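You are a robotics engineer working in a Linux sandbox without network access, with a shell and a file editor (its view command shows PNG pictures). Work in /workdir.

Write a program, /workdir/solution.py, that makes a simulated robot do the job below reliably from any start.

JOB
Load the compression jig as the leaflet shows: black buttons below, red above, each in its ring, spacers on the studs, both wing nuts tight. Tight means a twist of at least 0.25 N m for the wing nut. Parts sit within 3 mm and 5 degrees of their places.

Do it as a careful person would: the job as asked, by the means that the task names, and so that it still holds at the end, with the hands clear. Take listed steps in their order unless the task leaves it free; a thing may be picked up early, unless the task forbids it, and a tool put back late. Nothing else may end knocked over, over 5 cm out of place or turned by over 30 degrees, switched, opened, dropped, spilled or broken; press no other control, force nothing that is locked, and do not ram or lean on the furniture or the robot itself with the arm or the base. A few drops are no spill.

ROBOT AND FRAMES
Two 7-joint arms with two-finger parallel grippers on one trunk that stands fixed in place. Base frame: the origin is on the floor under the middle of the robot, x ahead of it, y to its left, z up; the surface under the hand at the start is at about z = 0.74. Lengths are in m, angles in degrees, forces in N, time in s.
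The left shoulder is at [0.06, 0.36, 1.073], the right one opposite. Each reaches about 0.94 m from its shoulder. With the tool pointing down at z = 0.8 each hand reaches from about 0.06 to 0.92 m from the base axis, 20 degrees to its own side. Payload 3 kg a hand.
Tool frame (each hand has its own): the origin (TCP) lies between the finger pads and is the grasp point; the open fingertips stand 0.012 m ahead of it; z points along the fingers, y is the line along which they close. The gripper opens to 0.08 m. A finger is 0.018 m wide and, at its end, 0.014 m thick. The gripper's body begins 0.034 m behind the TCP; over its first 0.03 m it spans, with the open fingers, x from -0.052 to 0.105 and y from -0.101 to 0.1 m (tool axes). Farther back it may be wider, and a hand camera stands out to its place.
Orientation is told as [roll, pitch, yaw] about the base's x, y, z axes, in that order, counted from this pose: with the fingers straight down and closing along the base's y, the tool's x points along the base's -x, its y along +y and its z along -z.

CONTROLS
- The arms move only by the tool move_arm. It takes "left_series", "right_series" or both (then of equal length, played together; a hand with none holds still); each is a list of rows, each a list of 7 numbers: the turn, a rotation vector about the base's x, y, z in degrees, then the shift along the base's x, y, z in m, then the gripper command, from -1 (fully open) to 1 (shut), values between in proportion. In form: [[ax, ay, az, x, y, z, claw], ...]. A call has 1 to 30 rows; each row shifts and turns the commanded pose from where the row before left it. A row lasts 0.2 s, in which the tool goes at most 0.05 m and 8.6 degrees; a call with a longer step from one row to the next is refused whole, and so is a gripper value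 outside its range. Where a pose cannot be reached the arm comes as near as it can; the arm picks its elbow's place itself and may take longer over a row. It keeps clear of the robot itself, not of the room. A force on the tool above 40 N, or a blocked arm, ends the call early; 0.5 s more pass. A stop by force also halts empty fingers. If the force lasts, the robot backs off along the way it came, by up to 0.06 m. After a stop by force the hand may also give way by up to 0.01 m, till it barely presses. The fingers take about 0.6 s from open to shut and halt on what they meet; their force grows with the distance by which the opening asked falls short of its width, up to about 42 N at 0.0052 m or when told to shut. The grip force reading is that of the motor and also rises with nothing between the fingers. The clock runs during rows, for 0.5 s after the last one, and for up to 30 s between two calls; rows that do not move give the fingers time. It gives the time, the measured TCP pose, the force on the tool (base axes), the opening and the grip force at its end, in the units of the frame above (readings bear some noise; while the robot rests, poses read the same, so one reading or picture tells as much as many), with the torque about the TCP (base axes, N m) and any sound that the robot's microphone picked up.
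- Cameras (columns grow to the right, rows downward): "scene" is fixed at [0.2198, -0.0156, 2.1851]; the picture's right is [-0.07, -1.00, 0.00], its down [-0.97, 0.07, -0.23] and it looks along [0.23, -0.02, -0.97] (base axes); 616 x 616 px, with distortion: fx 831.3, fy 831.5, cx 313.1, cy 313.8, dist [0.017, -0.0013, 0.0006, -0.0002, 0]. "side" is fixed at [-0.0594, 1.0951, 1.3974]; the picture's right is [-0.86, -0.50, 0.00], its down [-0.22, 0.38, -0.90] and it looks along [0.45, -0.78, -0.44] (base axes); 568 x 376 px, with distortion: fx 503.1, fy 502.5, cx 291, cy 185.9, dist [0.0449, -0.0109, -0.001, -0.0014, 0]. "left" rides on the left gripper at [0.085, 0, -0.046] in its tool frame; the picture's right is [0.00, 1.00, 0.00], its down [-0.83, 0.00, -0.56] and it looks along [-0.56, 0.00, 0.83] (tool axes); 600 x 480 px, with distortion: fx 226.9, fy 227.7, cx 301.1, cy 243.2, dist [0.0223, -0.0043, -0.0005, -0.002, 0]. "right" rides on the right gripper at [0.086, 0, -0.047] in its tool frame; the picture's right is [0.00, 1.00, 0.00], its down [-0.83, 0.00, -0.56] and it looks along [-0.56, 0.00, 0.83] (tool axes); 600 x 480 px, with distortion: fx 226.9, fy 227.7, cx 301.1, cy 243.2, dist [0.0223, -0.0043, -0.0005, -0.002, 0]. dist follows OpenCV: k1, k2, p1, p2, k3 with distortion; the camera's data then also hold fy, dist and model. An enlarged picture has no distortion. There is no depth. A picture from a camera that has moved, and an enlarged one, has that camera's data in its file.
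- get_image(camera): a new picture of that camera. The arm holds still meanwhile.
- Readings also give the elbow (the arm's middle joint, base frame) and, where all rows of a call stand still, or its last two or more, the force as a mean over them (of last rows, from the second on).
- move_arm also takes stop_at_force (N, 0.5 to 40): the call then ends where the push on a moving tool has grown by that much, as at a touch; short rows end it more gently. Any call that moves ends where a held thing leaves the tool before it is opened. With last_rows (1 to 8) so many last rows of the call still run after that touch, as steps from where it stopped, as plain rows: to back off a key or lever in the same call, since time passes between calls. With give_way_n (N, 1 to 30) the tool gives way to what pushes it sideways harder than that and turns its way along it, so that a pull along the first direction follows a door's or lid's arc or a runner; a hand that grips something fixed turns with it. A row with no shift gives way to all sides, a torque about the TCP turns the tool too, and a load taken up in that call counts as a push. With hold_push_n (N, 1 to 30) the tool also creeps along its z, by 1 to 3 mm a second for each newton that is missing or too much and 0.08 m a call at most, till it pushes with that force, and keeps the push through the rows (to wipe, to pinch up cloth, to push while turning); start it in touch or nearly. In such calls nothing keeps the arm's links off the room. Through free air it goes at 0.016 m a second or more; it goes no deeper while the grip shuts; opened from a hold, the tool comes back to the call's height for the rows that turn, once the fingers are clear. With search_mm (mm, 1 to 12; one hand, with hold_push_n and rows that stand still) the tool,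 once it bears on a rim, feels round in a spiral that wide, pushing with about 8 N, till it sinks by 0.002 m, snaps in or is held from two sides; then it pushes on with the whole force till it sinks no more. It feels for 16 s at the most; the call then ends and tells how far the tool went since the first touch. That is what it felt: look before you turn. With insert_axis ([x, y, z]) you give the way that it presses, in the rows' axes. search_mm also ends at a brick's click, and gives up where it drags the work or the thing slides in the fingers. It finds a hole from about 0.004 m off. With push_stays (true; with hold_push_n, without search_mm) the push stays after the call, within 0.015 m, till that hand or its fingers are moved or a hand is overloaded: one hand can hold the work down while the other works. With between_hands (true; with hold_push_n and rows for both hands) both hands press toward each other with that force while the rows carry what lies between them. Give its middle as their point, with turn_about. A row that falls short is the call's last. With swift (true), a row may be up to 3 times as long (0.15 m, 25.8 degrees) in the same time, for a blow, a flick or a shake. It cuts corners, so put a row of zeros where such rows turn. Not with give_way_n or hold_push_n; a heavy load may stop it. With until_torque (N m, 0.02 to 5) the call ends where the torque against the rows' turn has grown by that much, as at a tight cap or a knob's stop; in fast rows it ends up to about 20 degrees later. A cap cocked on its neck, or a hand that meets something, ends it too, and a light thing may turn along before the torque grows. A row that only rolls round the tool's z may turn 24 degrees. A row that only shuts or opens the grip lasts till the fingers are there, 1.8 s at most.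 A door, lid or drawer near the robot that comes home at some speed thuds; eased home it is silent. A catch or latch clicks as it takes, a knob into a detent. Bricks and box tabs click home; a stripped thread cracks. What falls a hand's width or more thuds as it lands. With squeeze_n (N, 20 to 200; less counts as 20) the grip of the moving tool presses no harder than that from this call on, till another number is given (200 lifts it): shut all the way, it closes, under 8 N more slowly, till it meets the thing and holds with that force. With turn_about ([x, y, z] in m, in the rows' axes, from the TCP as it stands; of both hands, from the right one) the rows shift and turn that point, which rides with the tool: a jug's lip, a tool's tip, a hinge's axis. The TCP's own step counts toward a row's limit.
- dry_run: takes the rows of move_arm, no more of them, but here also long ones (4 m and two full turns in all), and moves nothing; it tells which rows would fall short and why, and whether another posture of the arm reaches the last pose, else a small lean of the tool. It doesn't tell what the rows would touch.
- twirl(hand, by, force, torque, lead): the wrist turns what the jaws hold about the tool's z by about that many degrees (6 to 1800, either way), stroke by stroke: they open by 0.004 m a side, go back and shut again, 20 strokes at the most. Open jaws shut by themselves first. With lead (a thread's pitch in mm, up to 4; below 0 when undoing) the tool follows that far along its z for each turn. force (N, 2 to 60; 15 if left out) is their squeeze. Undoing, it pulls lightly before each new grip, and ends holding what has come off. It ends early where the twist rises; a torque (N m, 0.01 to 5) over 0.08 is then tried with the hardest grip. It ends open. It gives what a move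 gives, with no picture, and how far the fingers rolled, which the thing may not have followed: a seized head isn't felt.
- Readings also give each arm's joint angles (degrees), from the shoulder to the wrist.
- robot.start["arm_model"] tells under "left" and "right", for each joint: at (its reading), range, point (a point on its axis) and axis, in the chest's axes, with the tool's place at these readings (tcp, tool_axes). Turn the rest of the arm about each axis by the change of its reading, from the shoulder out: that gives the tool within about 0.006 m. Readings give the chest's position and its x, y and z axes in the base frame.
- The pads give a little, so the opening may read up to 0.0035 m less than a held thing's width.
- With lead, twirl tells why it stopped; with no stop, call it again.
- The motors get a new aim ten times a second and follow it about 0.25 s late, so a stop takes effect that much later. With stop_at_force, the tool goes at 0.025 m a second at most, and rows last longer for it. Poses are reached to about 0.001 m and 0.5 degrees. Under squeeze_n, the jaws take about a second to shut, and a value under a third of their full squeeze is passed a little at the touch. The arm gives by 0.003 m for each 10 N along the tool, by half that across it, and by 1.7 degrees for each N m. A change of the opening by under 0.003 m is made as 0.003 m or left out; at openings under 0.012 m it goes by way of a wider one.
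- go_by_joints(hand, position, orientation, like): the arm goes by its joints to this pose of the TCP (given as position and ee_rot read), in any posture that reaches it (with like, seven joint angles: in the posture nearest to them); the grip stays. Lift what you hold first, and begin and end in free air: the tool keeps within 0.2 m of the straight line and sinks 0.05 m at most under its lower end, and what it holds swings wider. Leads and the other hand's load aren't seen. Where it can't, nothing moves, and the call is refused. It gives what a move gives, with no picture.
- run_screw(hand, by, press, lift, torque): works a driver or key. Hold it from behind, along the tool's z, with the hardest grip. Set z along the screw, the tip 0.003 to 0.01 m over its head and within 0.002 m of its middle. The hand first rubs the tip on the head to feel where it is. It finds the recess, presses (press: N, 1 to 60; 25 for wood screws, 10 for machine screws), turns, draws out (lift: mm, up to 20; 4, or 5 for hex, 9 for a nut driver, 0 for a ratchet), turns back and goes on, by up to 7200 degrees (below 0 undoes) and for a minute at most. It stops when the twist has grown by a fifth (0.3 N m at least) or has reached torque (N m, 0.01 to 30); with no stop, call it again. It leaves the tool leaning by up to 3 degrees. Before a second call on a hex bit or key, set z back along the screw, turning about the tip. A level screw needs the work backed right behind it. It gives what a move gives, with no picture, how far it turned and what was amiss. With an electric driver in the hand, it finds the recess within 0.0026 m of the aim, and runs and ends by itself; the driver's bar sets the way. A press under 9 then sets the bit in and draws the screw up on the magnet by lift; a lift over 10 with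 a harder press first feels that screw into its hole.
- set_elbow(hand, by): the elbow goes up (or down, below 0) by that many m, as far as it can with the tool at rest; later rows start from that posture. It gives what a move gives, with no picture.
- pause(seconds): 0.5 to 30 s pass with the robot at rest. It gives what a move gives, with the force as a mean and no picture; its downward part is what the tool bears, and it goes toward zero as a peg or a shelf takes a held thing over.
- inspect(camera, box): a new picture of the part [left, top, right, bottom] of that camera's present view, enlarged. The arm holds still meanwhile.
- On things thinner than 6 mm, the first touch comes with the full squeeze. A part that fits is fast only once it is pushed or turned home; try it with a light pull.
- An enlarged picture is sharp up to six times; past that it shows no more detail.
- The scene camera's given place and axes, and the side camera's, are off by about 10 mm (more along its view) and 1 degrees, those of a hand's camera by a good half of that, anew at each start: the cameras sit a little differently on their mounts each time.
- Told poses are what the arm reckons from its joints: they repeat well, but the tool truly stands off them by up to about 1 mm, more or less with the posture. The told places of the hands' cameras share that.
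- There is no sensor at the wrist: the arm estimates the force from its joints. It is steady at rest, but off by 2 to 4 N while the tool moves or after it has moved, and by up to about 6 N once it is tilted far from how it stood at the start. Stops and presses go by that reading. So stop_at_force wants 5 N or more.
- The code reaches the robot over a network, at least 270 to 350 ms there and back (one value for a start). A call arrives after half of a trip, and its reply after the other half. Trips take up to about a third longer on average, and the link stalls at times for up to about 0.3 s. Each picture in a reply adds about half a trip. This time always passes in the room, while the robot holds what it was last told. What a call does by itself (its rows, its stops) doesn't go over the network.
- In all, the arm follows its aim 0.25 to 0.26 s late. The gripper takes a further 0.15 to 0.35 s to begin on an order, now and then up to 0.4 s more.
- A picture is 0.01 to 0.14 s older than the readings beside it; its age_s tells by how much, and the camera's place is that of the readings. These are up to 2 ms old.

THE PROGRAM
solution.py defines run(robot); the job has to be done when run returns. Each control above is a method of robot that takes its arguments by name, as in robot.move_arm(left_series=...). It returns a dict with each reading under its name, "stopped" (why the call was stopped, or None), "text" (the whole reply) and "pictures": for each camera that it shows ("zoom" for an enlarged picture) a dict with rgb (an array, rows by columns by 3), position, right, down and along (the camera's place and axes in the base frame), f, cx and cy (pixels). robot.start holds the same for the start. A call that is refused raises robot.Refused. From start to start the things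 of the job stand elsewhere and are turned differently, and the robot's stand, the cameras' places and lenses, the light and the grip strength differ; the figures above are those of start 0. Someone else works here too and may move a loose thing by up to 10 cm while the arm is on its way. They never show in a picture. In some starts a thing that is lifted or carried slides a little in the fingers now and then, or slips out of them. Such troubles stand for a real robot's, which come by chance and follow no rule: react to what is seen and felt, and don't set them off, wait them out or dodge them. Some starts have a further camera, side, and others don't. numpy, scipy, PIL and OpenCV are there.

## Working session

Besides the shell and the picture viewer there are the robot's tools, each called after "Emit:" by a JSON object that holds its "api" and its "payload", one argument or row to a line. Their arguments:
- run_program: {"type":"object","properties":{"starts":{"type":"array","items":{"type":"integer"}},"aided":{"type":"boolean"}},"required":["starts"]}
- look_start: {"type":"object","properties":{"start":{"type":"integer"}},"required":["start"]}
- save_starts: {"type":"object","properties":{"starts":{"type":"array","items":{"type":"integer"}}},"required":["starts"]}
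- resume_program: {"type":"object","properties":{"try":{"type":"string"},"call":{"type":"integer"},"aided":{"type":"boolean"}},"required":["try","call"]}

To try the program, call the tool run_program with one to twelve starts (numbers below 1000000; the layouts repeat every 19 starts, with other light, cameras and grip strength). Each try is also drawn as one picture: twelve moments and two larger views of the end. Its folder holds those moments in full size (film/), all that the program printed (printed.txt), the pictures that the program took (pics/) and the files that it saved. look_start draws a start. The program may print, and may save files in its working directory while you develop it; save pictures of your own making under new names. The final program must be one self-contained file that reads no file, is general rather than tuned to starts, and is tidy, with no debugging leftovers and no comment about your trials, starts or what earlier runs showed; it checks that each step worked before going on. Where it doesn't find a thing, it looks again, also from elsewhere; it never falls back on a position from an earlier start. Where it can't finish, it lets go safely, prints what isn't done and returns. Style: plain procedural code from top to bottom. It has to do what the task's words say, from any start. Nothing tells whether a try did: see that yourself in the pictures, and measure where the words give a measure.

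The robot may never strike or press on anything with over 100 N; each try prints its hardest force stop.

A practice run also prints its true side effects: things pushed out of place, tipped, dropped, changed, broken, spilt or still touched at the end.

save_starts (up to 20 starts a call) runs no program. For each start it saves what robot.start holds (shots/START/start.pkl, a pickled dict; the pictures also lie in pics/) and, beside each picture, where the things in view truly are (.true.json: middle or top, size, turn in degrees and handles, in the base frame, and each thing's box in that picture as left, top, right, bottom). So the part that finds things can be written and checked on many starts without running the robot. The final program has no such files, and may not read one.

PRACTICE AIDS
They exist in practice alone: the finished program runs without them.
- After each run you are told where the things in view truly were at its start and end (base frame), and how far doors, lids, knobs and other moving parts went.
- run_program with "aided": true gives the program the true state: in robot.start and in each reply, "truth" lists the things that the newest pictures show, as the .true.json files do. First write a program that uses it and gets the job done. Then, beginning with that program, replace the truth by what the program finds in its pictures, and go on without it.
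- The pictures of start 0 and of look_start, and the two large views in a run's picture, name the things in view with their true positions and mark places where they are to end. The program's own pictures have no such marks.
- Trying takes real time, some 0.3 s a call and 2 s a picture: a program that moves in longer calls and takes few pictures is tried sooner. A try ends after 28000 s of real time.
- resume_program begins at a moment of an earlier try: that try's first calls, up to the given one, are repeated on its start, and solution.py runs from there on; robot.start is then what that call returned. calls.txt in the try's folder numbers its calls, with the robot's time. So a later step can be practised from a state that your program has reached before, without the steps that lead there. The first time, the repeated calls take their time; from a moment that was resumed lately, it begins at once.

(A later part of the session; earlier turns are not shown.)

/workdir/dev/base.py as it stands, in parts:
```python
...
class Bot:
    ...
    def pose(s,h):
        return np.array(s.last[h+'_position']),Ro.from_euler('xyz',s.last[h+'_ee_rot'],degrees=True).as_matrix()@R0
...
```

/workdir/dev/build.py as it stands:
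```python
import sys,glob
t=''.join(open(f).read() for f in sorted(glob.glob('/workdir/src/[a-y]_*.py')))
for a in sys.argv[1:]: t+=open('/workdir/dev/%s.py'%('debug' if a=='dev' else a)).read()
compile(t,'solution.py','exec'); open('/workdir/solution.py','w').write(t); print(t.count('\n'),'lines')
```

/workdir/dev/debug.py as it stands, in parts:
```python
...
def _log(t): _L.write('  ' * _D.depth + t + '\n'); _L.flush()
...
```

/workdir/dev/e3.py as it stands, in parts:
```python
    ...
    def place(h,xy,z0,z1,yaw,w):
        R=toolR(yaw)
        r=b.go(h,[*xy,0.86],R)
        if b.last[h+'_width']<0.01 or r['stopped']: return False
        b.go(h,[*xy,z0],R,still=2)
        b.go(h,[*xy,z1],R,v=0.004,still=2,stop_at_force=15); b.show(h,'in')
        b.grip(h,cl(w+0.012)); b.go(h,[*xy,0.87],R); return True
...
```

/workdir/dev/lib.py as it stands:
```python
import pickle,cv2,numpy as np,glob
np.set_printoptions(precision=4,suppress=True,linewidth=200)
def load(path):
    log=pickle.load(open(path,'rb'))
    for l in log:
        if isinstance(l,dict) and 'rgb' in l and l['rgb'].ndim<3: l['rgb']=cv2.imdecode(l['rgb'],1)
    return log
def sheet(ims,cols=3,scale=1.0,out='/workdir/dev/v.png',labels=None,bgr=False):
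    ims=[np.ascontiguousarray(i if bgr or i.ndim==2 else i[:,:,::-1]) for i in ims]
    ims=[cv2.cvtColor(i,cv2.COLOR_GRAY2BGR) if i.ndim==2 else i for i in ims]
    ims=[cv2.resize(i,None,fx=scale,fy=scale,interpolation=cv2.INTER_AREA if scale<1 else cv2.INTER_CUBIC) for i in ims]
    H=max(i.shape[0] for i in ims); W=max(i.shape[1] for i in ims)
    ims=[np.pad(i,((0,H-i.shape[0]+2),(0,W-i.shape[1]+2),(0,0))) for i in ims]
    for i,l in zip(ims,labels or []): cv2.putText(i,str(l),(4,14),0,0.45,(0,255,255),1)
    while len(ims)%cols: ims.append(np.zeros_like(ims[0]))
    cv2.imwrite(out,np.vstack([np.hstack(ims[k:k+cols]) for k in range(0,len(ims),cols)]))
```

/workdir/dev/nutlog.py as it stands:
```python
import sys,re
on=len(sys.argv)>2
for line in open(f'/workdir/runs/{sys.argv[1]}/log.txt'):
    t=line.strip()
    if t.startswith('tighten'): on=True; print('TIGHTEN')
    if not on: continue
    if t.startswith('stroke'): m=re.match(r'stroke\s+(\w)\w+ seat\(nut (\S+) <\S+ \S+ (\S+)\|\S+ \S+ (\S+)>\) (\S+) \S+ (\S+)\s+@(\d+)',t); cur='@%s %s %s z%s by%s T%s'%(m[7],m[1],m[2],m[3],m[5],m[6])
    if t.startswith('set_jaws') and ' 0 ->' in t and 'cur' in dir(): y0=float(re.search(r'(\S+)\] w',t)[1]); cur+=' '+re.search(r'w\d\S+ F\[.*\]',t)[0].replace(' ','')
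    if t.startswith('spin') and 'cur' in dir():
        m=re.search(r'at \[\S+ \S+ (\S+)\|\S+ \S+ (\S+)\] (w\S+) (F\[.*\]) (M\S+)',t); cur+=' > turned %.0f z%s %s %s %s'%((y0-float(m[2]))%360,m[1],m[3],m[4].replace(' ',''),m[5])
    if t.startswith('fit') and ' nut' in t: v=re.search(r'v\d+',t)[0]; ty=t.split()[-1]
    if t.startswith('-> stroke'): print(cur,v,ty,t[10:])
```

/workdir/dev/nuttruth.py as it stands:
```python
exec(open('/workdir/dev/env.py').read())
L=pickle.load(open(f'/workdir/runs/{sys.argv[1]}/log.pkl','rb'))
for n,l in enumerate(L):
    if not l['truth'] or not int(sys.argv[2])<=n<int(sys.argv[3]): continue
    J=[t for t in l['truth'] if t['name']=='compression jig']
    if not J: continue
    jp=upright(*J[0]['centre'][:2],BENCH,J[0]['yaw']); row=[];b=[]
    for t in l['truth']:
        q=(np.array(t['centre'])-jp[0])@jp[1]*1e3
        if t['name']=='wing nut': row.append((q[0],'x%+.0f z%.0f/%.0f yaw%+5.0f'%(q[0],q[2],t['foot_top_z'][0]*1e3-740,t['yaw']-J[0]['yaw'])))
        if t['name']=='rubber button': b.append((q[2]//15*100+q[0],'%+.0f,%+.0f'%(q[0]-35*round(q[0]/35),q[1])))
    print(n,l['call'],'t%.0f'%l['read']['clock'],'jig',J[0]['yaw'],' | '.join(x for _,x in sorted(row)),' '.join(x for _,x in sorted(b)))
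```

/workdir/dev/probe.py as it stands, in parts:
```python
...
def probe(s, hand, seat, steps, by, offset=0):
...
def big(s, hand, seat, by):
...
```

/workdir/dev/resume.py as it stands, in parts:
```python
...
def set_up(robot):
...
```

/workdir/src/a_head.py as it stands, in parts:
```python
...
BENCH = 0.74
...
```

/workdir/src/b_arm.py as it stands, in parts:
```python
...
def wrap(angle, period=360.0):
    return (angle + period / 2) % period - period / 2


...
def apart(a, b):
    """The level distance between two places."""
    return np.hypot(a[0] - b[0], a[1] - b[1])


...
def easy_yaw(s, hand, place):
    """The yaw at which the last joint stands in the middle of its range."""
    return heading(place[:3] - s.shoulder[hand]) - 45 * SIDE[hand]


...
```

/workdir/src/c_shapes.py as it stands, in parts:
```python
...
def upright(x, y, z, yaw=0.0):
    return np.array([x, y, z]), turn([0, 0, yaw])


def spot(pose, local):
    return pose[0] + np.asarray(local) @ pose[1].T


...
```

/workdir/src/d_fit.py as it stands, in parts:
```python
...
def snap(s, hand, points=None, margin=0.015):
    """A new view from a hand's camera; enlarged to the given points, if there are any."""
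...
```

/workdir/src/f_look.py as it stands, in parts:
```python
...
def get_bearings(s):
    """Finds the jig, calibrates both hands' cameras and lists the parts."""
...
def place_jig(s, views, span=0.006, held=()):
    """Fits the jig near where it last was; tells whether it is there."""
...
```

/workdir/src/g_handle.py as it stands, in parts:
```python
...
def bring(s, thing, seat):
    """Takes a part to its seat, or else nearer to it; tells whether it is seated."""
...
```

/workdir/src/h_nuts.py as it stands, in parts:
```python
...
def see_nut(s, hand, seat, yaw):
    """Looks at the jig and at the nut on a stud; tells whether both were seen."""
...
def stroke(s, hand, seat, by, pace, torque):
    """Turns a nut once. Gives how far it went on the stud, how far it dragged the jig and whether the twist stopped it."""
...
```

Emit:
{"api": "resume_program", "payload": {
  "try": "016_start1",
  "call": 509,
  "aided": true
}}

```text
start 1: the program ran to its end; ended at 1604 s after 305 calls; force stops 0; side effects: none; picture: runs/020_start1/film.png
truly, at the start (base frame, m): compression jig middle [0.642, 0.038, 0.776], turned -1.0 degrees; spacer ring middle [0.768, 0.348, 0.745], turned 55.0 degrees; spacer ring middle [0.685, 0.293, 0.745], turned -141.0 degrees; rubber button middle [0.735, -0.187, 0.746], turned 22.0 degrees; rubber button middle [0.712, -0.131, 0.746], turned 56.0 degrees; rubber button middle [0.724, -0.464, 0.746], turned -52.0 degrees; middle plate middle [0.768, 0.211, 0.758], turned -106.0 degrees; spacer ring middle [0.878, 0.436, 0.745], turned 120.0 degrees; spacer ring middle [0.612, 0.355, 0.745], turned -124.0 degrees; rubber button middle [0.64, -0.278, 0.746], turned -111.0 degrees; rubber button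 middle [0.768, -0.097, 0.746], turned -54.0 degrees; rubber button middle [0.859, 0.055, 0.746], turned -73.0 degrees; top plate middle [0.844, 0.189, 0.758], turned -106.0 degrees; wing nut middle [0.84, -0.333, 0.75], turned 64.0 degrees; wing nut middle [0.834, -0.106, 0.75], turned -15.0 degrees; plate rest middle [0.806, 0.2, 0.747], turned -106.0 degrees
truly, at the end (base frame, m): compression jig middle [0.646, 0.035, 0.776], turned -3.0 degrees; spacer ring middle [0.714, 0.031, 0.783], turned 37.0 degrees; spacer ring middle [0.713, 0.031, 0.763], turned -146.0 degrees; rubber button middle [0.682, 0.033, 0.764], turned -102.0 degrees; rubber button middle [0.648, 0.037, 0.764], turned 39.0 degrees; rubber button middle [0.612, 0.037, 0.764], turned -85.0 degrees; middle plate middle [0.647, 0.036, 0.774], turned -3.0 degrees; spacer ring middle [0.58, 0.039, 0.783], turned 70.0 degrees; spacer ring middle [0.579, 0.039, 0.763], turned -128.0 degrees; rubber button middle [0.623, 0.036, 0.785], turned 148.0 degrees; rubber button middle [0.652, 0.037, 0.785], turned -102.0 degrees; rubber button middle [0.681, 0.037, 0.784], turned -153.0 degrees; top plate middle [0.646, 0.036, 0.795], turned -3.0 degrees; wing nut middle [0.579, 0.039, 0.811], turned -149.0 degrees; wing nut middle [0.713, 0.031, 0.809], turned 99.0 degrees; plate rest middle [0.806, 0.2, 0.747], turned -106.0 degrees
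```

```bash
cd /workdir; grep TELL runs/020_start1/log.txt | grep -v -e '----' | cut -c6-150 | sed -E 's/ F[-0-9,]+//; s/jig-[0-9]//' | awk '!/step[01] +lag 2[0-3]/'
```

```text
big    lag-22.1 w16.0 Mz 0.12  -168 z71/60 | -118 z70/60 B +2-0 +2+1 +1+0 +1-0 +2+0 +1+0
big    lag-22.8 w16.0 Mz 0.03  -168 z71/60 |  +63 z71/60 B +2-0 +2+1 +1+0 +1-0 +2+0 +1+0
big    lag-23.2 w16.0 Mz 0.10  -168 z71/60 | -117 z72/61 B +2-0 +2+1 +1+0 +1-0 +2+0 +1+0
big    lag-22.7 w16.0 Mz 0.10  -168 z71/60 |  +64 z72/62 B +1-0 +1+1 +0+0 -0-0 +2+0 +0-1
step2  lag 22.5 w16.0 Mz 0.16  +126 z71/60 |  +64 z72/62 B +1-0 +1+1 +0-1 -0-0 +1+0 +0-1
step3  lag 22.4 w16.0 Mz 0.03  +104 z71/60 |  +64 z72/62 B +1-0 +1+1 +0-1 -0-0 +1+0 +0-1
step2  lag 23.1 w16.0 Mz 0.09   +39 z70/60 |  +64 z72/62 B +1-0 +1+1 +0-1 -0-0 +1+0 +0-1
step3  lag 23.0 w16.0 Mz 0.10   +17 z70/60 |  +64 z72/62 B +1-0 +1+1 +0-1 -0-0 +1+0 +0-1
step2  lag 22.9 w16.0 Mz 0.12   -50 z70/59 |  +65 z72/62 B +1-0 +1+1 +0-1 +0-1 +1-1 +0-1
step3  lag 23.5 w16.0 Mz 0.20   -71 z70/59 |  +65 z72/62 B +1-0 +1+1 +0-1 +0-1 +1-1 +0-1
step2  lag 20.9 w16.0 Mz 0.04  -132 z70/59 |  +65 z72/62 B +2-1 +2+1 +1-1 +1-1 +2-1 +1-1
step3  lag 21.0 w16.0 Mz 0.18  -154 z70/59 |  +65 z72/62 B +2-1 +2+1 +1-1 +1-1 +2-1 +1-1
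step2  lag 22.9 w16.0 Mz 0.19  +141 z69/59 |  +65 z72/62 B +2-1 +2+0 +1-1 +1-1 +2-1 +1-1
step3  lag 23.0 w16.0 Mz 0.07  +119 z69/59 |  +65 z72/62 B +2-1 +2+0 +1-1 +1-1 +2-1 +1-1
step2  lag 23.1 w16.0 Mz 0.19   +53 z69/59 |  +65 z72/62 B +2-0 +2+1 +1+0 +1-0 +2+0 +0+0
step3  lag 23.1 w16.0 Mz 0.19   +31 z69/59 |  +65 z72/62 B +2-0 +2+1 +1+0 +1-0 +2+0 +1+0
step2  lag 22.1 w16.0 Mz 0.17   -35 z69/58 |  +64 z72/62 B +2-1 +2+1 +1-0 +1-1 +2+0 +0-0
step3  lag 22.2 w16.0 Mz 0.20   -57 z69/58 |  +64 z72/62 B +2-1 +2+1 +1-0 +1-1 +2+0 +0-0
step2  lag 23.0 w16.0 Mz 0.12  -123 z69/58 |  +64 z72/62 B +2-1 +2+1 +1-0 +1-1 +2+0 +0-0
step3  lag 23.1 w16.0 Mz 0.10  -145 z68/58 |  +64 z72/62 B +2-1 +2+1 +1-0 +1-1 +2+1 -0+2
big    lag-22.5 w16.0 Mz 0.05   +34 z69/59 |  +64 z72/62 B +2-1 +2+1 +1-0 +1-1 +2+1 -0+3
big    lag-21.9 w16.0 Mz 0.07  -146 z70/59 |  +64 z72/62 B +1-1 +1+1 +0-0 +0-1 +1+1 -1+3
big    lag-22.8 w16.0 Mz 0.09   +33 z70/60 |  +64 z72/62 B +1-1 +1+1 +0-0 +0-1 +1+1 -1+2
big    lag-23.4 w16.0 Mz-0.02  -147 z71/60 |  +65 z72/62 B +2+0 +1+1 +1+1 +1-1 +2+2 -1+3
big    lag 22.5 w16.0 Mz 0.11  -147 z71/60 | -115 z72/61 B +2+0 +2+1 +1+1 +1-1 +2+2 -0+3
big    lag 21.9 w16.0 Mz-0.04  -147 z71/60 |  +65 z71/60 B +2+0 +2+1 +1-0 +1-1 +2+2 -0+3
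big    lag 21.8 w16.0 Mz 0.03  -147 z71/60 | -115 z70/60 B +1+0 +1+1 +0-0 +0-1 +1+2 -1+3
big    lag 21.4 w16.0 Mz 0.05  -147 z71/60 |  +75 z70/59 B +1+0 +1+1 +0-0 +0-1 +1+2 -1+3
step2  lag 22.5 w16.0 Mz 0.22  -147 z71/60 |   +9 z70/59 B +1+0 +1+1 +0-0 +0-1 +1+2 -1+3
step3  lag 22.3 w16.0 Mz 0.08  -147 z71/60 |  -13 z69/59 B +1+0 +1+1 +0-0 +0-1 +1+2 -1+3
step2  lag 22.6 w16.0 Mz 0.17  -147 z71/60 |  -79 z69/59 B +1+0 +1+1 +0-0 +0-1 +1+2 -1+3
step3  lag 22.8 w16.0 Mz 0.26  -147 z71/60 | -101 z69/59 B +1+0 +1+1 +0-0 +1-1 +1+2 -1+3
step2  lag 22.6 w16.0 Mz 0.10  -147 z71/60 | -167 z69/58 B +1+0 +1+1 +0-0 -1+3 +1-1 +1+2
step3  lag 22.6 w16.0 Mz 0.16  -147 z71/60 | +171 z69/58 B +1+0 +1+1 +0-0 -1+3 +1-1 +1+2
step0  lag 19.8 w16.0 Mz 0.23  -148 z71/60 | +154 z69/58 B +1-1 +1+1 +0-0 -1+3 +1-1 +1+2
step2  lag 24.7 w16.2 Mz 0.22  -147 z71/60 | +116 z69/58 B +1-0 +1+1 +1-1 +5-0 +6+2 -1+3
step3  lag 33.3 w16.6 Mz 0.34  -147 z71/60 | +104 z69/58 B +1+0 +1+1 +1-0 +12-0 +6+2 -0+4
opened lag 31.6 w32.3 Mz 0.21  -147 z71/60 | +102 z69/58 B +1+0 +2+2 +1-0 -0+4 +12-1 +6+2
```

```bash
cd /workdir; cat > dev/exp1.py <<'EOF'


def run(robot):
    s = set_up(robot)
    get_bearings(s)
    for seat in s.seats[-2:]:
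        for _ in range(6):
            thing = min([t for t in s.loose if t.kind == "nut"], key=lambda part: apart(part.pose[0], spot(s.jig, seat.place)))
            if bring(s, thing, seat): break
        hand = s.hand
        seat.filled = upright(*seat.place[:2], seat.place[2] + 0.006)
        seat.place[2] = 0.04
        see_nut(s, hand, seat, easy_yaw(s, hand, s.jig[0]) + 45)
        for k in range(30):
            r = stroke(s, hand, seat, 180, 20 if k < 9 else 8, 0.5)
            if r is None or r[2] or r[0] < 120: break
        place_jig(s, [snap(s, hand)], 0.03)
EOF
python3 dev/build.py probe exp1 dev
cat > dev/helix.py <<'EOF'
exec(open('/workdir/dev/env.py').read())
for run in sys.argv[1:]:
  L=pickle.load(open(f'/workdir/runs/{run}/log.pkl','rb')); S={}
  for n,l in enumerate(L):
    J=[t for t in l['truth'] or [] if t['name']=='compression jig']
    if not J: continue
    jp=upright(*J[0]['centre'][:2],BENCH,J[0]['yaw'])
    for t in l['truth']:
        q=(np.array(t['centre'])-jp[0])@jp[1]*1e3
        if t['name']=='wing nut' and abs(abs(q[0])-66.5)<3 and abs(q[1])<3 and 50<q[2]<79: S.setdefault(int(np.sign(q[0])),[]).append((t['yaw']-J[0]['yaw'],q[2],t['foot_top_z'][0]*1e3-740))
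  for k,v in S.items():
    v=np.array(v); a=np.r_[0,np.cumsum((-np.diff(v[:,0])+40)%360-40)]; d=a/360*1.25
    lo=max((v[:,1]-10.5-0.5+d).max(),(v[:,2]-0.5+d).max()); hi=min((v[:,1]-10.5+0.5+d).min(),(v[:,2]+0.5+d).min())
    print(run,'stud',k,'first yaw %4.0f z %.2f..%.2f  turned %.0f  last yaw %4.0f z %.2f'%(wrap(v[0,0]),lo,hi,a[-1],wrap(v[-1,0]),(lo+hi)/2-d[-1]))
EOF
python3 dev/helix.py 017_start0 016_start1 016_start3
```

```text
1418 lines
017_start0 stud -1 first yaw   81 z 65.74..65.81  turned 1941  last yaw  -60 z 59.03
016_start1 stud 1 first yaw   -3 z 65.38..65.23  turned 2118  last yaw   39 z 57.95
016_start1 stud -1 first yaw  -38 z 65.85..65.82  turned 1991  last yaw  131 z 58.92
016_start3 stud -1 first yaw  141 z 65.98..65.80  turned 2297  last yaw    4 z 57.91
016_start3 stud 1 first yaw  -54 z 64.97..64.95  turned 1782  last yaw  -36 z 58.77
```

Emit:
{"api": "run_program", "payload": {
  "starts": [0,1,3],
  "aided": true
}}

```text
start 0: the program ran to its end; ended at 611 s after 259 calls; force stops 0; side effects: none; picture: runs/021_start0/film.png
truly, at the start (base frame, m): compression jig middle [0.568, 0.0, 0.776], turned -90.0 degrees; spacer ring middle [0.652, 0.491, 0.745], turned -90.0 degrees; spacer ring middle [0.471, 0.454, 0.745], turned 112.0 degrees; rubber button middle [0.476, -0.139, 0.746], turned 69.0 degrees; rubber button middle [0.443, 0.035, 0.746], turned 162.0 degrees; rubber button middle [0.564, -0.408, 0.746], turned -111.0 degrees; middle plate middle [0.554, 0.252, 0.758], turned -108.0 degrees; spacer ring middle [0.436, 0.317, 0.745], turned -177.0 degrees; spacer ring middle [0.698, 0.102, 0.745], turned -150.0 degrees; rubber button middle [0.705, 0.053, 0.746], turned 174.0 degrees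; rubber button middle [0.624, -0.404, 0.746], turned 157.0 degrees; rubber button middle [0.653, -0.019, 0.746], turned 79.0 degrees; top plate middle [0.63, 0.228, 0.758], turned -108.0 degrees; wing nut middle [0.481, -0.205, 0.75], turned -50.0 degrees; wing nut middle [0.655, -0.102, 0.75], turned 50.0 degrees; plate rest middle [0.592, 0.24, 0.747], turned -108.0 degrees
truly, at the end (base frame, m): compression jig middle [0.564, -0.002, 0.776], turned -100.0 degrees; spacer ring middle [0.652, 0.491, 0.745], turned -90.0 degrees; spacer ring middle [0.471, 0.454, 0.745], turned 112.0 degrees; rubber button middle [0.476, -0.139, 0.746], turned 69.0 degrees; rubber button middle [0.443, 0.035, 0.746], turned 162.0 degrees; rubber button middle [0.564, -0.408, 0.746], turned -111.0 degrees; middle plate middle [0.554, 0.252, 0.758], turned -108.0 degrees; spacer ring middle [0.436, 0.317, 0.745], turned -177.0 degrees; spacer ring middle [0.698, 0.102, 0.745], turned -150.0 degrees; rubber button middle [0.705, 0.053, 0.746], turned 174.0 degrees; rubber button middle [0.624, -0.404, 0.746], turned 157.0 degrees; rubber button middle [0.653, -0.019, 0.746], turned 79.0 degrees; top plate middle [0.63, 0.228, 0.758], turned -108.0 degrees; wing nut middle [0.577, 0.064, 0.81], turned -19.0 degrees; wing nut middle [0.552, -0.067, 0.809], turned -175.0 degrees; plate rest middle [0.592, 0.24, 0.747], turned -108.0 degrees

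start 1: the program ran to its end; ended at 592 s after 267 calls; force stops 0; side effects: none; picture: runs/021_start1/film.png
truly, at the start (base frame, m): compression jig middle [0.642, 0.038, 0.776], turned -1.0 degrees; spacer ring middle [0.768, 0.348, 0.745], turned 55.0 degrees; spacer ring middle [0.685, 0.293, 0.745], turned -141.0 degrees; rubber button middle [0.735, -0.187, 0.746], turned 22.0 degrees; rubber button middle [0.712, -0.131, 0.746], turned 56.0 degrees; rubber button middle [0.724, -0.464, 0.746], turned -52.0 degrees; middle plate middle [0.768, 0.211, 0.758], turned -106.0 degrees; spacer ring middle [0.878, 0.436, 0.745], turned 120.0 degrees; spacer ring middle [0.612, 0.355, 0.745], turned -124.0 degrees; rubber button middle [0.64, -0.278, 0.746], turned -111.0 degrees; rubber button middle [0.768, -0.097, 0.746], turned -54.0 degrees; rubber button middle [0.859, 0.055, 0.746], turned -73.0 degrees; top plate middle [0.844, 0.189, 0.758], turned -106.0 degrees; wing nut middle [0.84, -0.333, 0.75], turned 64.0 degrees; wing nut middle [0.834, -0.106, 0.75], turned -15.0 degrees; plate rest middle [0.806, 0.2, 0.747], turned -106.0 degrees
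truly, at the end (base frame, m): compression jig middle [0.641, 0.035, 0.776], turned -3.0 degrees; spacer ring middle [0.768, 0.348, 0.745], turned 55.0 degrees; spacer ring middle [0.685, 0.293, 0.745], turned -141.0 degrees; rubber button middle [0.735, -0.187, 0.746], turned 22.0 degrees; rubber button middle [0.712, -0.131, 0.746], turned 56.0 degrees; rubber button middle [0.724, -0.464, 0.746], turned -52.0 degrees; middle plate middle [0.768, 0.211, 0.758], turned -106.0 degrees; spacer ring middle [0.878, 0.436, 0.745], turned 120.0 degrees; spacer ring middle [0.612, 0.355, 0.745], turned -124.0 degrees; rubber button middle [0.64, -0.278, 0.746], turned -111.0 degrees; rubber button middle [0.768, -0.097, 0.746], turned -54.0 degrees; rubber button middle [0.859, 0.055, 0.746], turned -73.0 degrees; top plate middle [0.844, 0.189, 0.758], turned -106.0 degrees; wing nut middle [0.574, 0.039, 0.81], turned 178.0 degrees; wing nut middle [0.708, 0.031, 0.809], turned 178.0 degrees; plate rest middle [0.806, 0.2, 0.747], turned -106.0 degrees

start 3: the program ran to its end; ended at 574 s after 257 calls; force stops 0; side effects: none; picture: runs/021_start3/film.png
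truly, at the start (base frame, m): compression jig middle [0.505, -0.008, 0.776], turned 10.0 degrees; spacer ring middle [0.688, 0.057, 0.745], turned 95.0 degrees; spacer ring middle [0.652, 0.431, 0.745], turned -94.0 degrees; rubber button middle [0.485, 0.087, 0.746], turned -164.0 degrees; rubber button middle [0.538, -0.341, 0.746], turned 172.0 degrees; rubber button middle [0.376, -0.159, 0.746], turned -152.0 degrees; middle plate middle [0.548, 0.183, 0.758], turned -89.0 degrees; spacer ring middle [0.396, 0.386, 0.745], turned -49.0 degrees; spacer ring middle [0.492, 0.349, 0.745], turned -35.0 degrees; rubber button middle [0.607, -0.163, 0.746], turned -5.0 degrees; rubber button middle [0.602, -0.385, 0.746], turned -102.0 degrees; rubber button middle [0.519, -0.487, 0.746], turned 159.0 degrees; top plate middle [0.628, 0.185, 0.758], turned -89.0 degrees; wing nut middle [0.671, -0.176, 0.75], turned 0.0 degrees; wing nut middle [0.496, -0.171, 0.75], turned -128.0 degrees; plate rest middle [0.588, 0.184, 0.747], turned -89.0 degrees
truly, at the end (base frame, m): compression jig middle [0.505, -0.007, 0.776], turned 9.0 degrees; spacer ring middle [0.688, 0.057, 0.745], turned 95.0 degrees; spacer ring middle [0.652, 0.431, 0.745], turned -94.0 degrees; rubber button middle [0.485, 0.087, 0.746], turned -164.0 degrees; rubber button middle [0.538, -0.341, 0.746], turned 172.0 degrees; rubber button middle [0.376, -0.159, 0.746], turned -152.0 degrees; middle plate middle [0.548, 0.183, 0.758], turned -89.0 degrees; spacer ring middle [0.396, 0.386, 0.745], turned -49.0 degrees; spacer ring middle [0.492, 0.349, 0.745], turned -35.0 degrees; rubber button middle [0.607, -0.163, 0.746], turned -5.0 degrees; rubber button middle [0.602, -0.385, 0.746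], turned -102.0 degrees; rubber button middle [0.519, -0.487, 0.746], turned 159.0 degrees; top plate middle [0.628, 0.185, 0.758], turned -89.0 degrees; wing nut middle [0.571, 0.003, 0.809], turned 174.0 degrees; wing nut middle [0.438, -0.017, 0.81], turned 13.0 degrees; plate rest middle [0.588, 0.184, 0.747], turned -89.0 degrees
```

```bash
cd /workdir; python3 dev/helix.py 021_start0 021_start1 021_start3; for r in 0 1 3; do python3 dev/nutlog.py 021_start$r all | grep -v "turned 1[78]" | cut -c1-130; done
```

```text
021_start0 stud 1 first yaw   67 z 64.93..65.00  turned 1942  last yaw  -75 z 58.22
021_start0 stud -1 first yaw -140 z 65.78..65.87  turned 1939  last yaw   81 z 59.09
021_start1 stud 1 first yaw  -39 z 64.93..65.00  turned 1940  last yaw -179 z 58.23
021_start1 stud -1 first yaw  -39 z 65.78..65.84  turned 1940  last yaw -179 z 59.07
021_start3 stud -1 first yaw  143 z 65.80..65.80  turned 1939  last yaw    4 z 59.07
021_start3 stud 1 first yaw  -54 z 64.91..65.00  turned 1941  last yaw  165 z 58.22
@135 r -66 z57.3 by180 T0.5 w16.3F[0.9,1.3,0.4] > turned 37 z812.1 w16.0 F[-1.1,1.5,1.7] M-0.07 v32 -164.0 (29.5 0.2 True)
@248 r 66 z58.7 by180 T0.5 w16.3F[-1.5,3.6,0.7] > turned 66 z813.1 w16.5 F[-4.2,-1.6,0.5] M0.22 v49 30.0 None
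@145 r -66 z56.9 by180 T0.5 w16.2F[0.1,-2.3,-0.2] > turned 37 z811.6 w16.2 F[0.5,0.9,-1.1] M0.15 v34 178.0 (26.9 -0.0688 True)
@258 r 66 z59.0 by180 T0.5 w16.3F[0.1,0.6,-0.3] > turned 27 z813.9 w16.6 F[-1.1,1.0,-0.4] M0.24 v52 178.0 (8.17 0.128 True)
@135 r -66 z58.3 by180 T0.5 w16.5F[1.2,-0.5,1.0] > turned 56 z812.5 w16.7 F[1.0,-0.1,0.7] M0.31 v32 14.0 (38.7 0.0506 True)
@248 r 66 z57.4 by180 T0.5 w16.4F[-0.5,-0.2,0.4] > turned 56 z812.1 w17.0 F[0.8,-1.5,1.5] M0.22 v50 174.0 (36.9 0.505 True)
```

```bash
cd /workdir; cat > dev/exp1.py <<'EOF'


def run(robot):
    s = set_up(robot)
    hand = s.hand
    one, two = s.seats[-2:]
    for k in range(7): big(s, hand, two, -180)
    big(s, hand, one, 180)
    for k in range(7):
        _log("TELL ---- one")
        if probe(s, hand, one, 3, 30, -22.5): break
    for k in range(10): big(s, hand, one, -180)
    for k in range(10): big(s, hand, two, 180)
    for k in range(9):
        _log("TELL ---- two")
        if probe(s, hand, two, 3, 30, -22.5): break
EOF
python3 dev/build.py resume probe exp1 dev
```

```text
1433 lines
```

Emit:
{"api": "resume_program", "payload": {
  "try": "016_start1",
  "call": 509,
  "aided": true
}}

```text
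start 1: the program ran to its end; ended at 1726 s after 336 calls; force stops 0; side effects: none; picture: runs/022_start1/film.png
truly, at the start (base frame, m): compression jig middle [0.642, 0.038, 0.776], turned -1.0 degrees; spacer ring middle [0.768, 0.348, 0.745], turned 55.0 degrees; spacer ring middle [0.685, 0.293, 0.745], turned -141.0 degrees; rubber button middle [0.735, -0.187, 0.746], turned 22.0 degrees; rubber button middle [0.712, -0.131, 0.746], turned 56.0 degrees; rubber button middle [0.724, -0.464, 0.746], turned -52.0 degrees; middle plate middle [0.768, 0.211, 0.758], turned -106.0 degrees; spacer ring middle [0.878, 0.436, 0.745], turned 120.0 degrees; spacer ring middle [0.612, 0.355, 0.745], turned -124.0 degrees; rubber button middle [0.64, -0.278, 0.746], turned -111.0 degrees; rubber button middle [0.768, -0.097, 0.746], turned -54.0 degrees; rubber button middle [0.859, 0.055, 0.746], turned -73.0 degrees; top plate middle [0.844, 0.189, 0.758], turned -106.0 degrees; wing nut middle [0.84, -0.333, 0.75], turned 64.0 degrees; wing nut middle [0.834, -0.106, 0.75], turned -15.0 degrees; plate rest middle [0.806, 0.2, 0.747], turned -106.0 degrees
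truly, at the end (base frame, m): compression jig middle [0.647, 0.033, 0.776], turned 1.0 degrees; spacer ring middle [0.714, 0.034, 0.784], turned 42.0 degrees; spacer ring middle [0.714, 0.033, 0.763], turned -141.0 degrees; rubber button middle [0.683, 0.033, 0.764], turned -98.0 degrees; rubber button middle [0.649, 0.033, 0.764], turned 43.0 degrees; rubber button middle [0.614, 0.032, 0.764], turned -81.0 degrees; middle plate middle [0.648, 0.033, 0.774], turned 1.0 degrees; spacer ring middle [0.581, 0.032, 0.782], turned 58.0 degrees; spacer ring middle [0.581, 0.032, 0.763], turned -123.0 degrees; rubber button middle [0.616, 0.03, 0.784], turned 162.0 degrees; rubber button middle [0.649, 0.035, 0.785], turned -101.0 degrees; rubber button middle [0.681, 0.038, 0.785], turned -150.0 degrees; top plate middle [0.647, 0.032, 0.796], turned 1.0 degrees; wing nut middle [0.58, 0.032, 0.808], turned 72.0 degrees; wing nut middle [0.714, 0.033, 0.815], turned 85.0 degrees; plate rest middle [0.806, 0.2, 0.747], turned -106.0 degrees
```

```bash
cd /workdir; grep TELL runs/022_start1/log.txt | grep -v -e '----' | cut -c6-150 | sed -E 's/ F[-0-9,]+//; s/jig-?[0-9]//' | awk '!/step[01] +lag 2[0-3]/' | awk '!/big/ || NR%3==0'
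```

```text
big    lag-22.7 w16.0 Mz 0.15   +12 z73/62 |  +63 z70/59 B +1-1 +1+1 +0-1 +0-1 +1-1 +0-1
big    lag-22.5 w16.0 Mz 0.14  -170 z75/64 |  +62 z70/59 B +1-1 +1+1 +0-0 +0-1 +2+0 +0-0
step2  lag 22.5 w16.0 Mz 0.17    +9 z75/65 | +153 z69/58 B +2-1 +2+1 +1-0 +0-0 +1-1 +2+0
step2  lag 34.4 w17.0 Mz 0.25    +9 z75/65 |  +75 z69/58 B +2-1 +2+1 +1-0 +2-2 +3-1 +1-0
opened lag 34.3 w31.7 Mz 0.00    +9 z75/65 |  +75 z69/58 B +2-1 +2+1 +1-0 +3-2 +3-1 +1-0
big    lag-24.0 w15.7 Mz 0.03    +9 z75/65 | -105 z69/59 B +1-1 +1+0 +0-0 +0-0 +3-2 +1+0
big    lag-22.8 w16.0 Mz 0.05    +9 z75/65 |  +81 z71/61 B +1-1 +1+0 +0-0 +3-2 +1+0 +0-0
big    lag-23.0 w16.0 Mz-0.02    +9 z75/65 |  -98 z73/62 B +1+0 +1+1 +0-0 +3-2 +1+0 -0+1
big    lag-23.1 w16.0 Mz 0.05    +9 z75/65 |  +84 z75/64 B +1+0 +2+1 +0-0 +3-2 +1+0 -0+1
big    lag 22.5 w16.0 Mz 0.12  -172 z73/63 |  +84 z75/64 B +1-1 +2+1 +0-0 +4-2 +1+0 +0-0
big    lag 22.9 w16.0 Mz 0.10    +6 z71/61 |  +84 z75/64 B +2+0 +2+1 +1-1 +4-2 +1+0 +0+0
big    lag 22.8 w16.0 Mz 0.09  +180 z70/59 |  +84 z75/64 B +1+0 +2+1 +0+0 +4-2 +1+0 +0+0
step2  lag 22.2 w16.0 Mz 0.25   -91 z69/58 |  +85 z75/64 B +1-1 +2+1 +0+0 +4-3 +1+0 +0+1
step2  lag 22.2 w16.0 Mz 0.12  +179 z68/58 |  +85 z75/64 B +2-1 +2+0 +1+0 +4-3 +2+0 +0+0
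step2  lag 23.2 w16.0 Mz 0.32   +90 z68/57 |  +85 z75/64 B +2-1 +2+0 +1+0 +4-3 +1+0 +0+1
step0  lag 34.2 w17.0 Mz 0.32   +71 z68/57 |  +84 z75/64 B +2-0 +2-0 +1-1 +4-2 +1-0 +0+1
opened lag 34.3 w31.7 Mz 0.23   +71 z68/57 |  +84 z75/64 B +2-0 +2-0 +1-1 +4-2 +2+2 -1+4
```

```bash
cd /workdir; cat > dev/exp1.py <<'EOF'


def run(robot):
    s = set_up(robot)
    hand = s.hand
    one, two = s.seats[-2:]
    for k in range(3): big(s, hand, two, 150)
    big(s, hand, one, 119)
    hard = 0
    for k in range(8):
        for seat in (one, two):
            _log("TELL ----")
            hard = hard + 1 if probe(s, hand, seat, 3, 12, -22.5) else 0
        if hard >= 4: break
    big(s, hand, one, -180); big(s, hand, one, -180)
    probe(s, hand, two, 6, 6, -22.5)
EOF
python3 dev/build.py resume probe exp1 dev
```

```text
1433 lines
```

Emit:
{"api": "resume_program", "payload": {
  "try": "016_start1",
  "call": 509,
  "aided": true
}}

```text
start 1: the program ran to its end; ended at 1452 s after 232 calls; force stops 0; side effects: none; picture: runs/023_start1/film.png
truly, at the start (base frame, m): compression jig middle [0.642, 0.038, 0.776], turned -1.0 degrees; spacer ring middle [0.768, 0.348, 0.745], turned 55.0 degrees; spacer ring middle [0.685, 0.293, 0.745], turned -141.0 degrees; rubber button middle [0.735, -0.187, 0.746], turned 22.0 degrees; rubber button middle [0.712, -0.131, 0.746], turned 56.0 degrees; rubber button middle [0.724, -0.464, 0.746], turned -52.0 degrees; middle plate middle [0.768, 0.211, 0.758], turned -106.0 degrees; spacer ring middle [0.878, 0.436, 0.745], turned 120.0 degrees; spacer ring middle [0.612, 0.355, 0.745], turned -124.0 degrees; rubber button middle [0.64, -0.278, 0.746], turned -111.0 degrees; rubber button middle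 [0.768, -0.097, 0.746], turned -54.0 degrees; rubber button middle [0.859, 0.055, 0.746], turned -73.0 degrees; top plate middle [0.844, 0.189, 0.758], turned -106.0 degrees; wing nut middle [0.84, -0.333, 0.75], turned 64.0 degrees; wing nut middle [0.834, -0.106, 0.75], turned -15.0 degrees; plate rest middle [0.806, 0.2, 0.747], turned -106.0 degrees
truly, at the end (base frame, m): compression jig middle [0.645, 0.036, 0.776], turned -2.0 degrees; spacer ring middle [0.712, 0.033, 0.783], turned 41.0 degrees; spacer ring middle [0.712, 0.033, 0.763], turned -144.0 degrees; rubber button middle [0.681, 0.035, 0.764], turned -102.0 degrees; rubber button middle [0.647, 0.037, 0.764], turned 40.0 degrees; rubber button middle [0.612, 0.038, 0.764], turned -83.0 degrees; middle plate middle [0.646, 0.037, 0.774], turned -2.0 degrees; spacer ring middle [0.578, 0.038, 0.783], turned 45.0 degrees; spacer ring middle [0.579, 0.039, 0.763], turned -126.0 degrees; rubber button middle [0.612, 0.038, 0.784], turned 162.0 degrees; rubber button middle [0.647, 0.033, 0.785], turned -99.0 degrees; rubber button middle [0.68, 0.034, 0.785], turned -148.0 degrees; top plate middle [0.645, 0.035, 0.795], turned -2.0 degrees; wing nut middle [0.578, 0.039, 0.809], turned -87.0 degrees; wing nut middle [0.712, 0.033, 0.81], turned 149.0 degrees; plate rest middle [0.806, 0.2, 0.747], turned -106.0 degrees
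```

```bash
cd /workdir; grep TELL runs/023_start1/log.txt | grep -v -e '----' | cut -c6-150 | sed -E 's/ F[-0-9,]+//; s/jig-?[0-9]//'
```

```text
big    lag 22.5 w16.0 Mz 0.05   +42 z70/60 |  +62 z70/59 B +2-0 +2+1 +1+0 +1-0 +2+0 +1-1
big    lag 21.6 w16.0 Mz 0.15  -109 z70/59 |  +62 z70/59 B +2-0 +2+1 +1+0 +1-0 +2+0 +1-1
big    lag 23.0 w16.0 Mz 0.11  +102 z69/59 |  +63 z70/59 B +1-0 +1+1 +0+0 -0-0 +1+0 +0+0
big    lag 22.3 w16.0 Mz 0.01  +102 z69/59 |  -56 z69/59 B +1-0 +1+1 +0+0 -0-0 +2+0 +0+0
step0  lag 23.2 w16.0 Mz 0.12  +101 z69/59 |  -68 z69/59 B +1-0 +1+1 +0+0 -0-0 +2+0 +0+0
step1  lag 23.2 w16.0 Mz 0.16  +101 z69/59 |  -80 z69/59 B +1-0 +1+1 +0+0 -0-0 +2+0 +0+0
step2  lag 23.1 w16.0 Mz 0.11  +101 z69/59 |  -92 z69/59 B +1-0 +1+1 +0+0 -0-0 +2+0 +0+0
step0  lag 22.5 w16.0 Mz 0.18   +89 z69/59 |  -92 z69/59 B +2-0 +1+1 +0+0 -0-0 +2+0 +0+0
step1  lag 22.2 w16.0 Mz 0.16   +77 z69/59 |  -92 z69/59 B +2-0 +1+1 +1+0 -0-0 +2+0 +0+0
step2  lag 22.2 w16.0 Mz 0.08   +65 z69/59 |  -92 z69/59 B +2-0 +1+1 +1+0 -0-0 +2+0 +0+0
step0  lag 21.7 w16.0 Mz 0.14   +65 z69/59 | -104 z69/59 B +2-0 +2+1 +1+0 +1-0 +2+0 +0+0
step1  lag 21.5 w16.0 Mz 0.11   +65 z69/59 | -116 z69/59 B +2-0 +2+1 +1+0 +1-0 +2+0 +0+0
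step2  lag 21.8 w16.0 Mz 0.11   +65 z69/59 | -128 z69/59 B +2-0 +2+1 +1+0 +1-0 +2+0 +0+0
step0  lag 23.7 w16.0 Mz 0.14   +52 z69/59 | -128 z69/59 B +2-0 +2+1 +1+0 +1-0 +2+0 +0+0
step1  lag 23.4 w16.0 Mz 0.13   +40 z69/59 | -128 z69/59 B +2-0 +2+1 +1+0 -0-0 +2+0 +0+0
step2  lag 23.6 w16.0 Mz 0.08   +28 z69/59 | -128 z69/59 B +2-0 +1+1 +1+0 -0+1 +2+0 +0+0
step0  lag 22.0 w16.0 Mz 0.10   +28 z69/59 | -140 z69/58 B +2-0 +2+1 +1+0 +1+1 +2+0 +0+0
step1  lag 22.1 w16.0 Mz 0.06   +28 z69/59 | -152 z69/58 B +2-0 +2+1 +1+0 +1+1 +2+0 +0+0
step2  lag 22.1 w16.0 Mz 0.12   +28 z69/59 | -164 z69/58 B +2-0 +2+1 +1+0 +1+1 +2+0 +0+0
step0  lag 25.3 w16.0 Mz 0.18   +15 z69/58 | -165 z69/58 B +2+0 +2+1 +1-0 +1+1 +2+0 +0-0
step1  lag 25.4 w16.0 Mz 0.19    +3 z69/58 | -165 z69/58 B +2+0 +2+1 +1-0 +1+1 +2+0 +0-0
step2  lag 25.3 w16.0 Mz 0.15    -9 z69/58 | -165 z69/58 B +2+0 +2+1 +1-0 +1+1 +2+0 +0-0
step0  lag 24.4 w16.0 Mz 0.21    -8 z69/58 | -174 z69/58 B +2-0 +2+1 +1+0 +1-0 +2-1 +0+0
step1  lag 24.6 w16.0 Mz 0.14    -8 z69/58 | +174 z69/58 B +2-0 +2+1 +1-1 +1-0 +2-1 +0-1
step2  lag 25.4 w16.0 Mz 0.28    -8 z69/58 | +163 z69/58 B +2-0 +2+1 +1-1 +1-0 +2-1 +0-1
step0  lag 24.6 w16.0 Mz 0.26   -17 z69/58 | +163 z69/58 B +2-0 +2+1 +1-1 +1-0 +2-1 +0-1
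step1  lag 25.7 w16.2 Mz 0.21   -28 z69/58 | +163 z69/58 B +2-0 +2+1 +1-1 +1-0 +2-1 +0-1
step2  lag 27.5 w16.2 Mz 0.27   -38 z69/58 | +162 z69/58 B +2-0 +2+1 +1-1 +1-0 +2-1 +0-1
step0  lag 29.2 w16.3 Mz 0.32   -38 z69/58 | +159 z69/58 B +2-0 +2+1 +1+0 +2-0 +2-2 +0-1
opened lag 28.8 w32.3 Mz 0.15   -38 z69/58 | +158 z69/58 B +2-0 +2+1 +1+0 +2-0 +2-2 +0-1
step0  lag 28.2 w16.2 Mz 0.28   -44 z69/58 | +158 z69/58 B +2+1 +2+2 +1+0 +2+1 +2-2 +0-1
opened lag 27.5 w32.2 Mz 0.09   -45 z69/58 | +158 z69/58 B +2+1 +2+2 +1+0 +2+1 +2-2 +0-1
step0  lag 30.9 w16.5 Mz 0.37   -45 z69/58 | +154 z69/58 B +2+1 +2+2 +1+0 +2+1 +2-3 +0-1
opened lag 30.7 w32.5 Mz 0.13   -45 z69/58 | +154 z69/58 B +2+1 +2+2 +1+0 +2+1 +2-3 +0-1
step0  lag 30.1 w16.3 Mz 0.39   -49 z69/58 | +154 z69/58 B +2+1 +2+2 +1+0 +2+1 +2-3 +0-1
opened lag 30.1 w32.3 Mz 0.09   -49 z69/58 | +154 z69/58 B +2+1 +2+2 +1+0 +2+1 +2-3 +0-1
big    lag-24.5 w16.0 Mz 0.07   -49 z69/58 |  -28 z69/59 B +2+1 +2+2 +1+0 +2+1 +2-3 +0-1
big    lag-22.5 w16.0 Mz 0.11   -49 z69/58 | +151 z70/59 B +2+1 +2+1 +1+0 +2+1 +2-3 +0-1
step0  lag 22.0 w16.0 Mz 0.22   -55 z69/58 | +151 z70/60 B +2+1 +2+1 +1+0 +2+1 +2-3 +0-1
step1  lag 22.0 w16.0 Mz 0.14   -61 z69/58 | +151 z70/60 B +2+1 +2+1 +1+0 +2+1 +2-3 +0-1
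step2  lag 21.8 w16.0 Mz 0.14   -67 z69/58 | +151 z70/60 B +2+1 +2+1 +1+0 +2+1 +2-3 +0-1
step3  lag 22.1 w16.0 Mz 0.08   -73 z69/58 | +151 z70/60 B +2+1 +2+1 +1+0 +2+1 +2-3 +0-1
step4  lag 21.9 w16.0 Mz 0.14   -79 z69/58 | +151 z70/60 B +2+1 +2+1 +1+0 +2+1 +2-3 +0-1
step5  lag 21.8 w16.0 Mz 0.26   -85 z69/58 | +151 z70/60 B +2+1 +2+1 +1+0 +2+1 +2-3 +0-1
```

```bash
cd /workdir; head -3 runs/023_start1/calls.txt; wc -l runs/023_start1/calls.txt; grep -n "see_nut.*@" runs/023_start1/log.txt | cut -c1-120 | head -8
```

```text
1 2.9 s move_arm
2 4.3 s move_arm
3 4.6 s get_image
741 runs/023_start1/calls.txt
1:see_nut  left seat(nut 66 <66.5 -0.2 59.5|-0.2 0.1 -167.0>) -29  @0
12:see_nut  left seat(nut 66 <66.5 -0.0 59.2|-0.0 -0.0 -167.5>) -28.9  @9
23:see_nut  left seat(nut 66 <66.5 0.1 58.8|0.0 -0.1 -137.2>) -29  @18
34:see_nut  left seat(nut -66 <-66.6 0.0 59.4|-0.0 0.0 63.7>) -29  @27
46:see_nut  left seat(nut -66 <-66.5 0.0 58.8|-0.0 0.0 61.3>) -29.1  @36
61:see_nut  left seat(nut 66 <66.6 0.1 58.2|-0.0 -0.1 -108.8>) -29  @50
76:see_nut  left seat(nut -66 <-66.5 -0.0 58.3|0.0 -0.0 122.1>) -29  @64
91:see_nut  left seat(nut 66 <66.5 0.0 57.1|-0.0 -0.0 -79.5>) -28.9  @78
```

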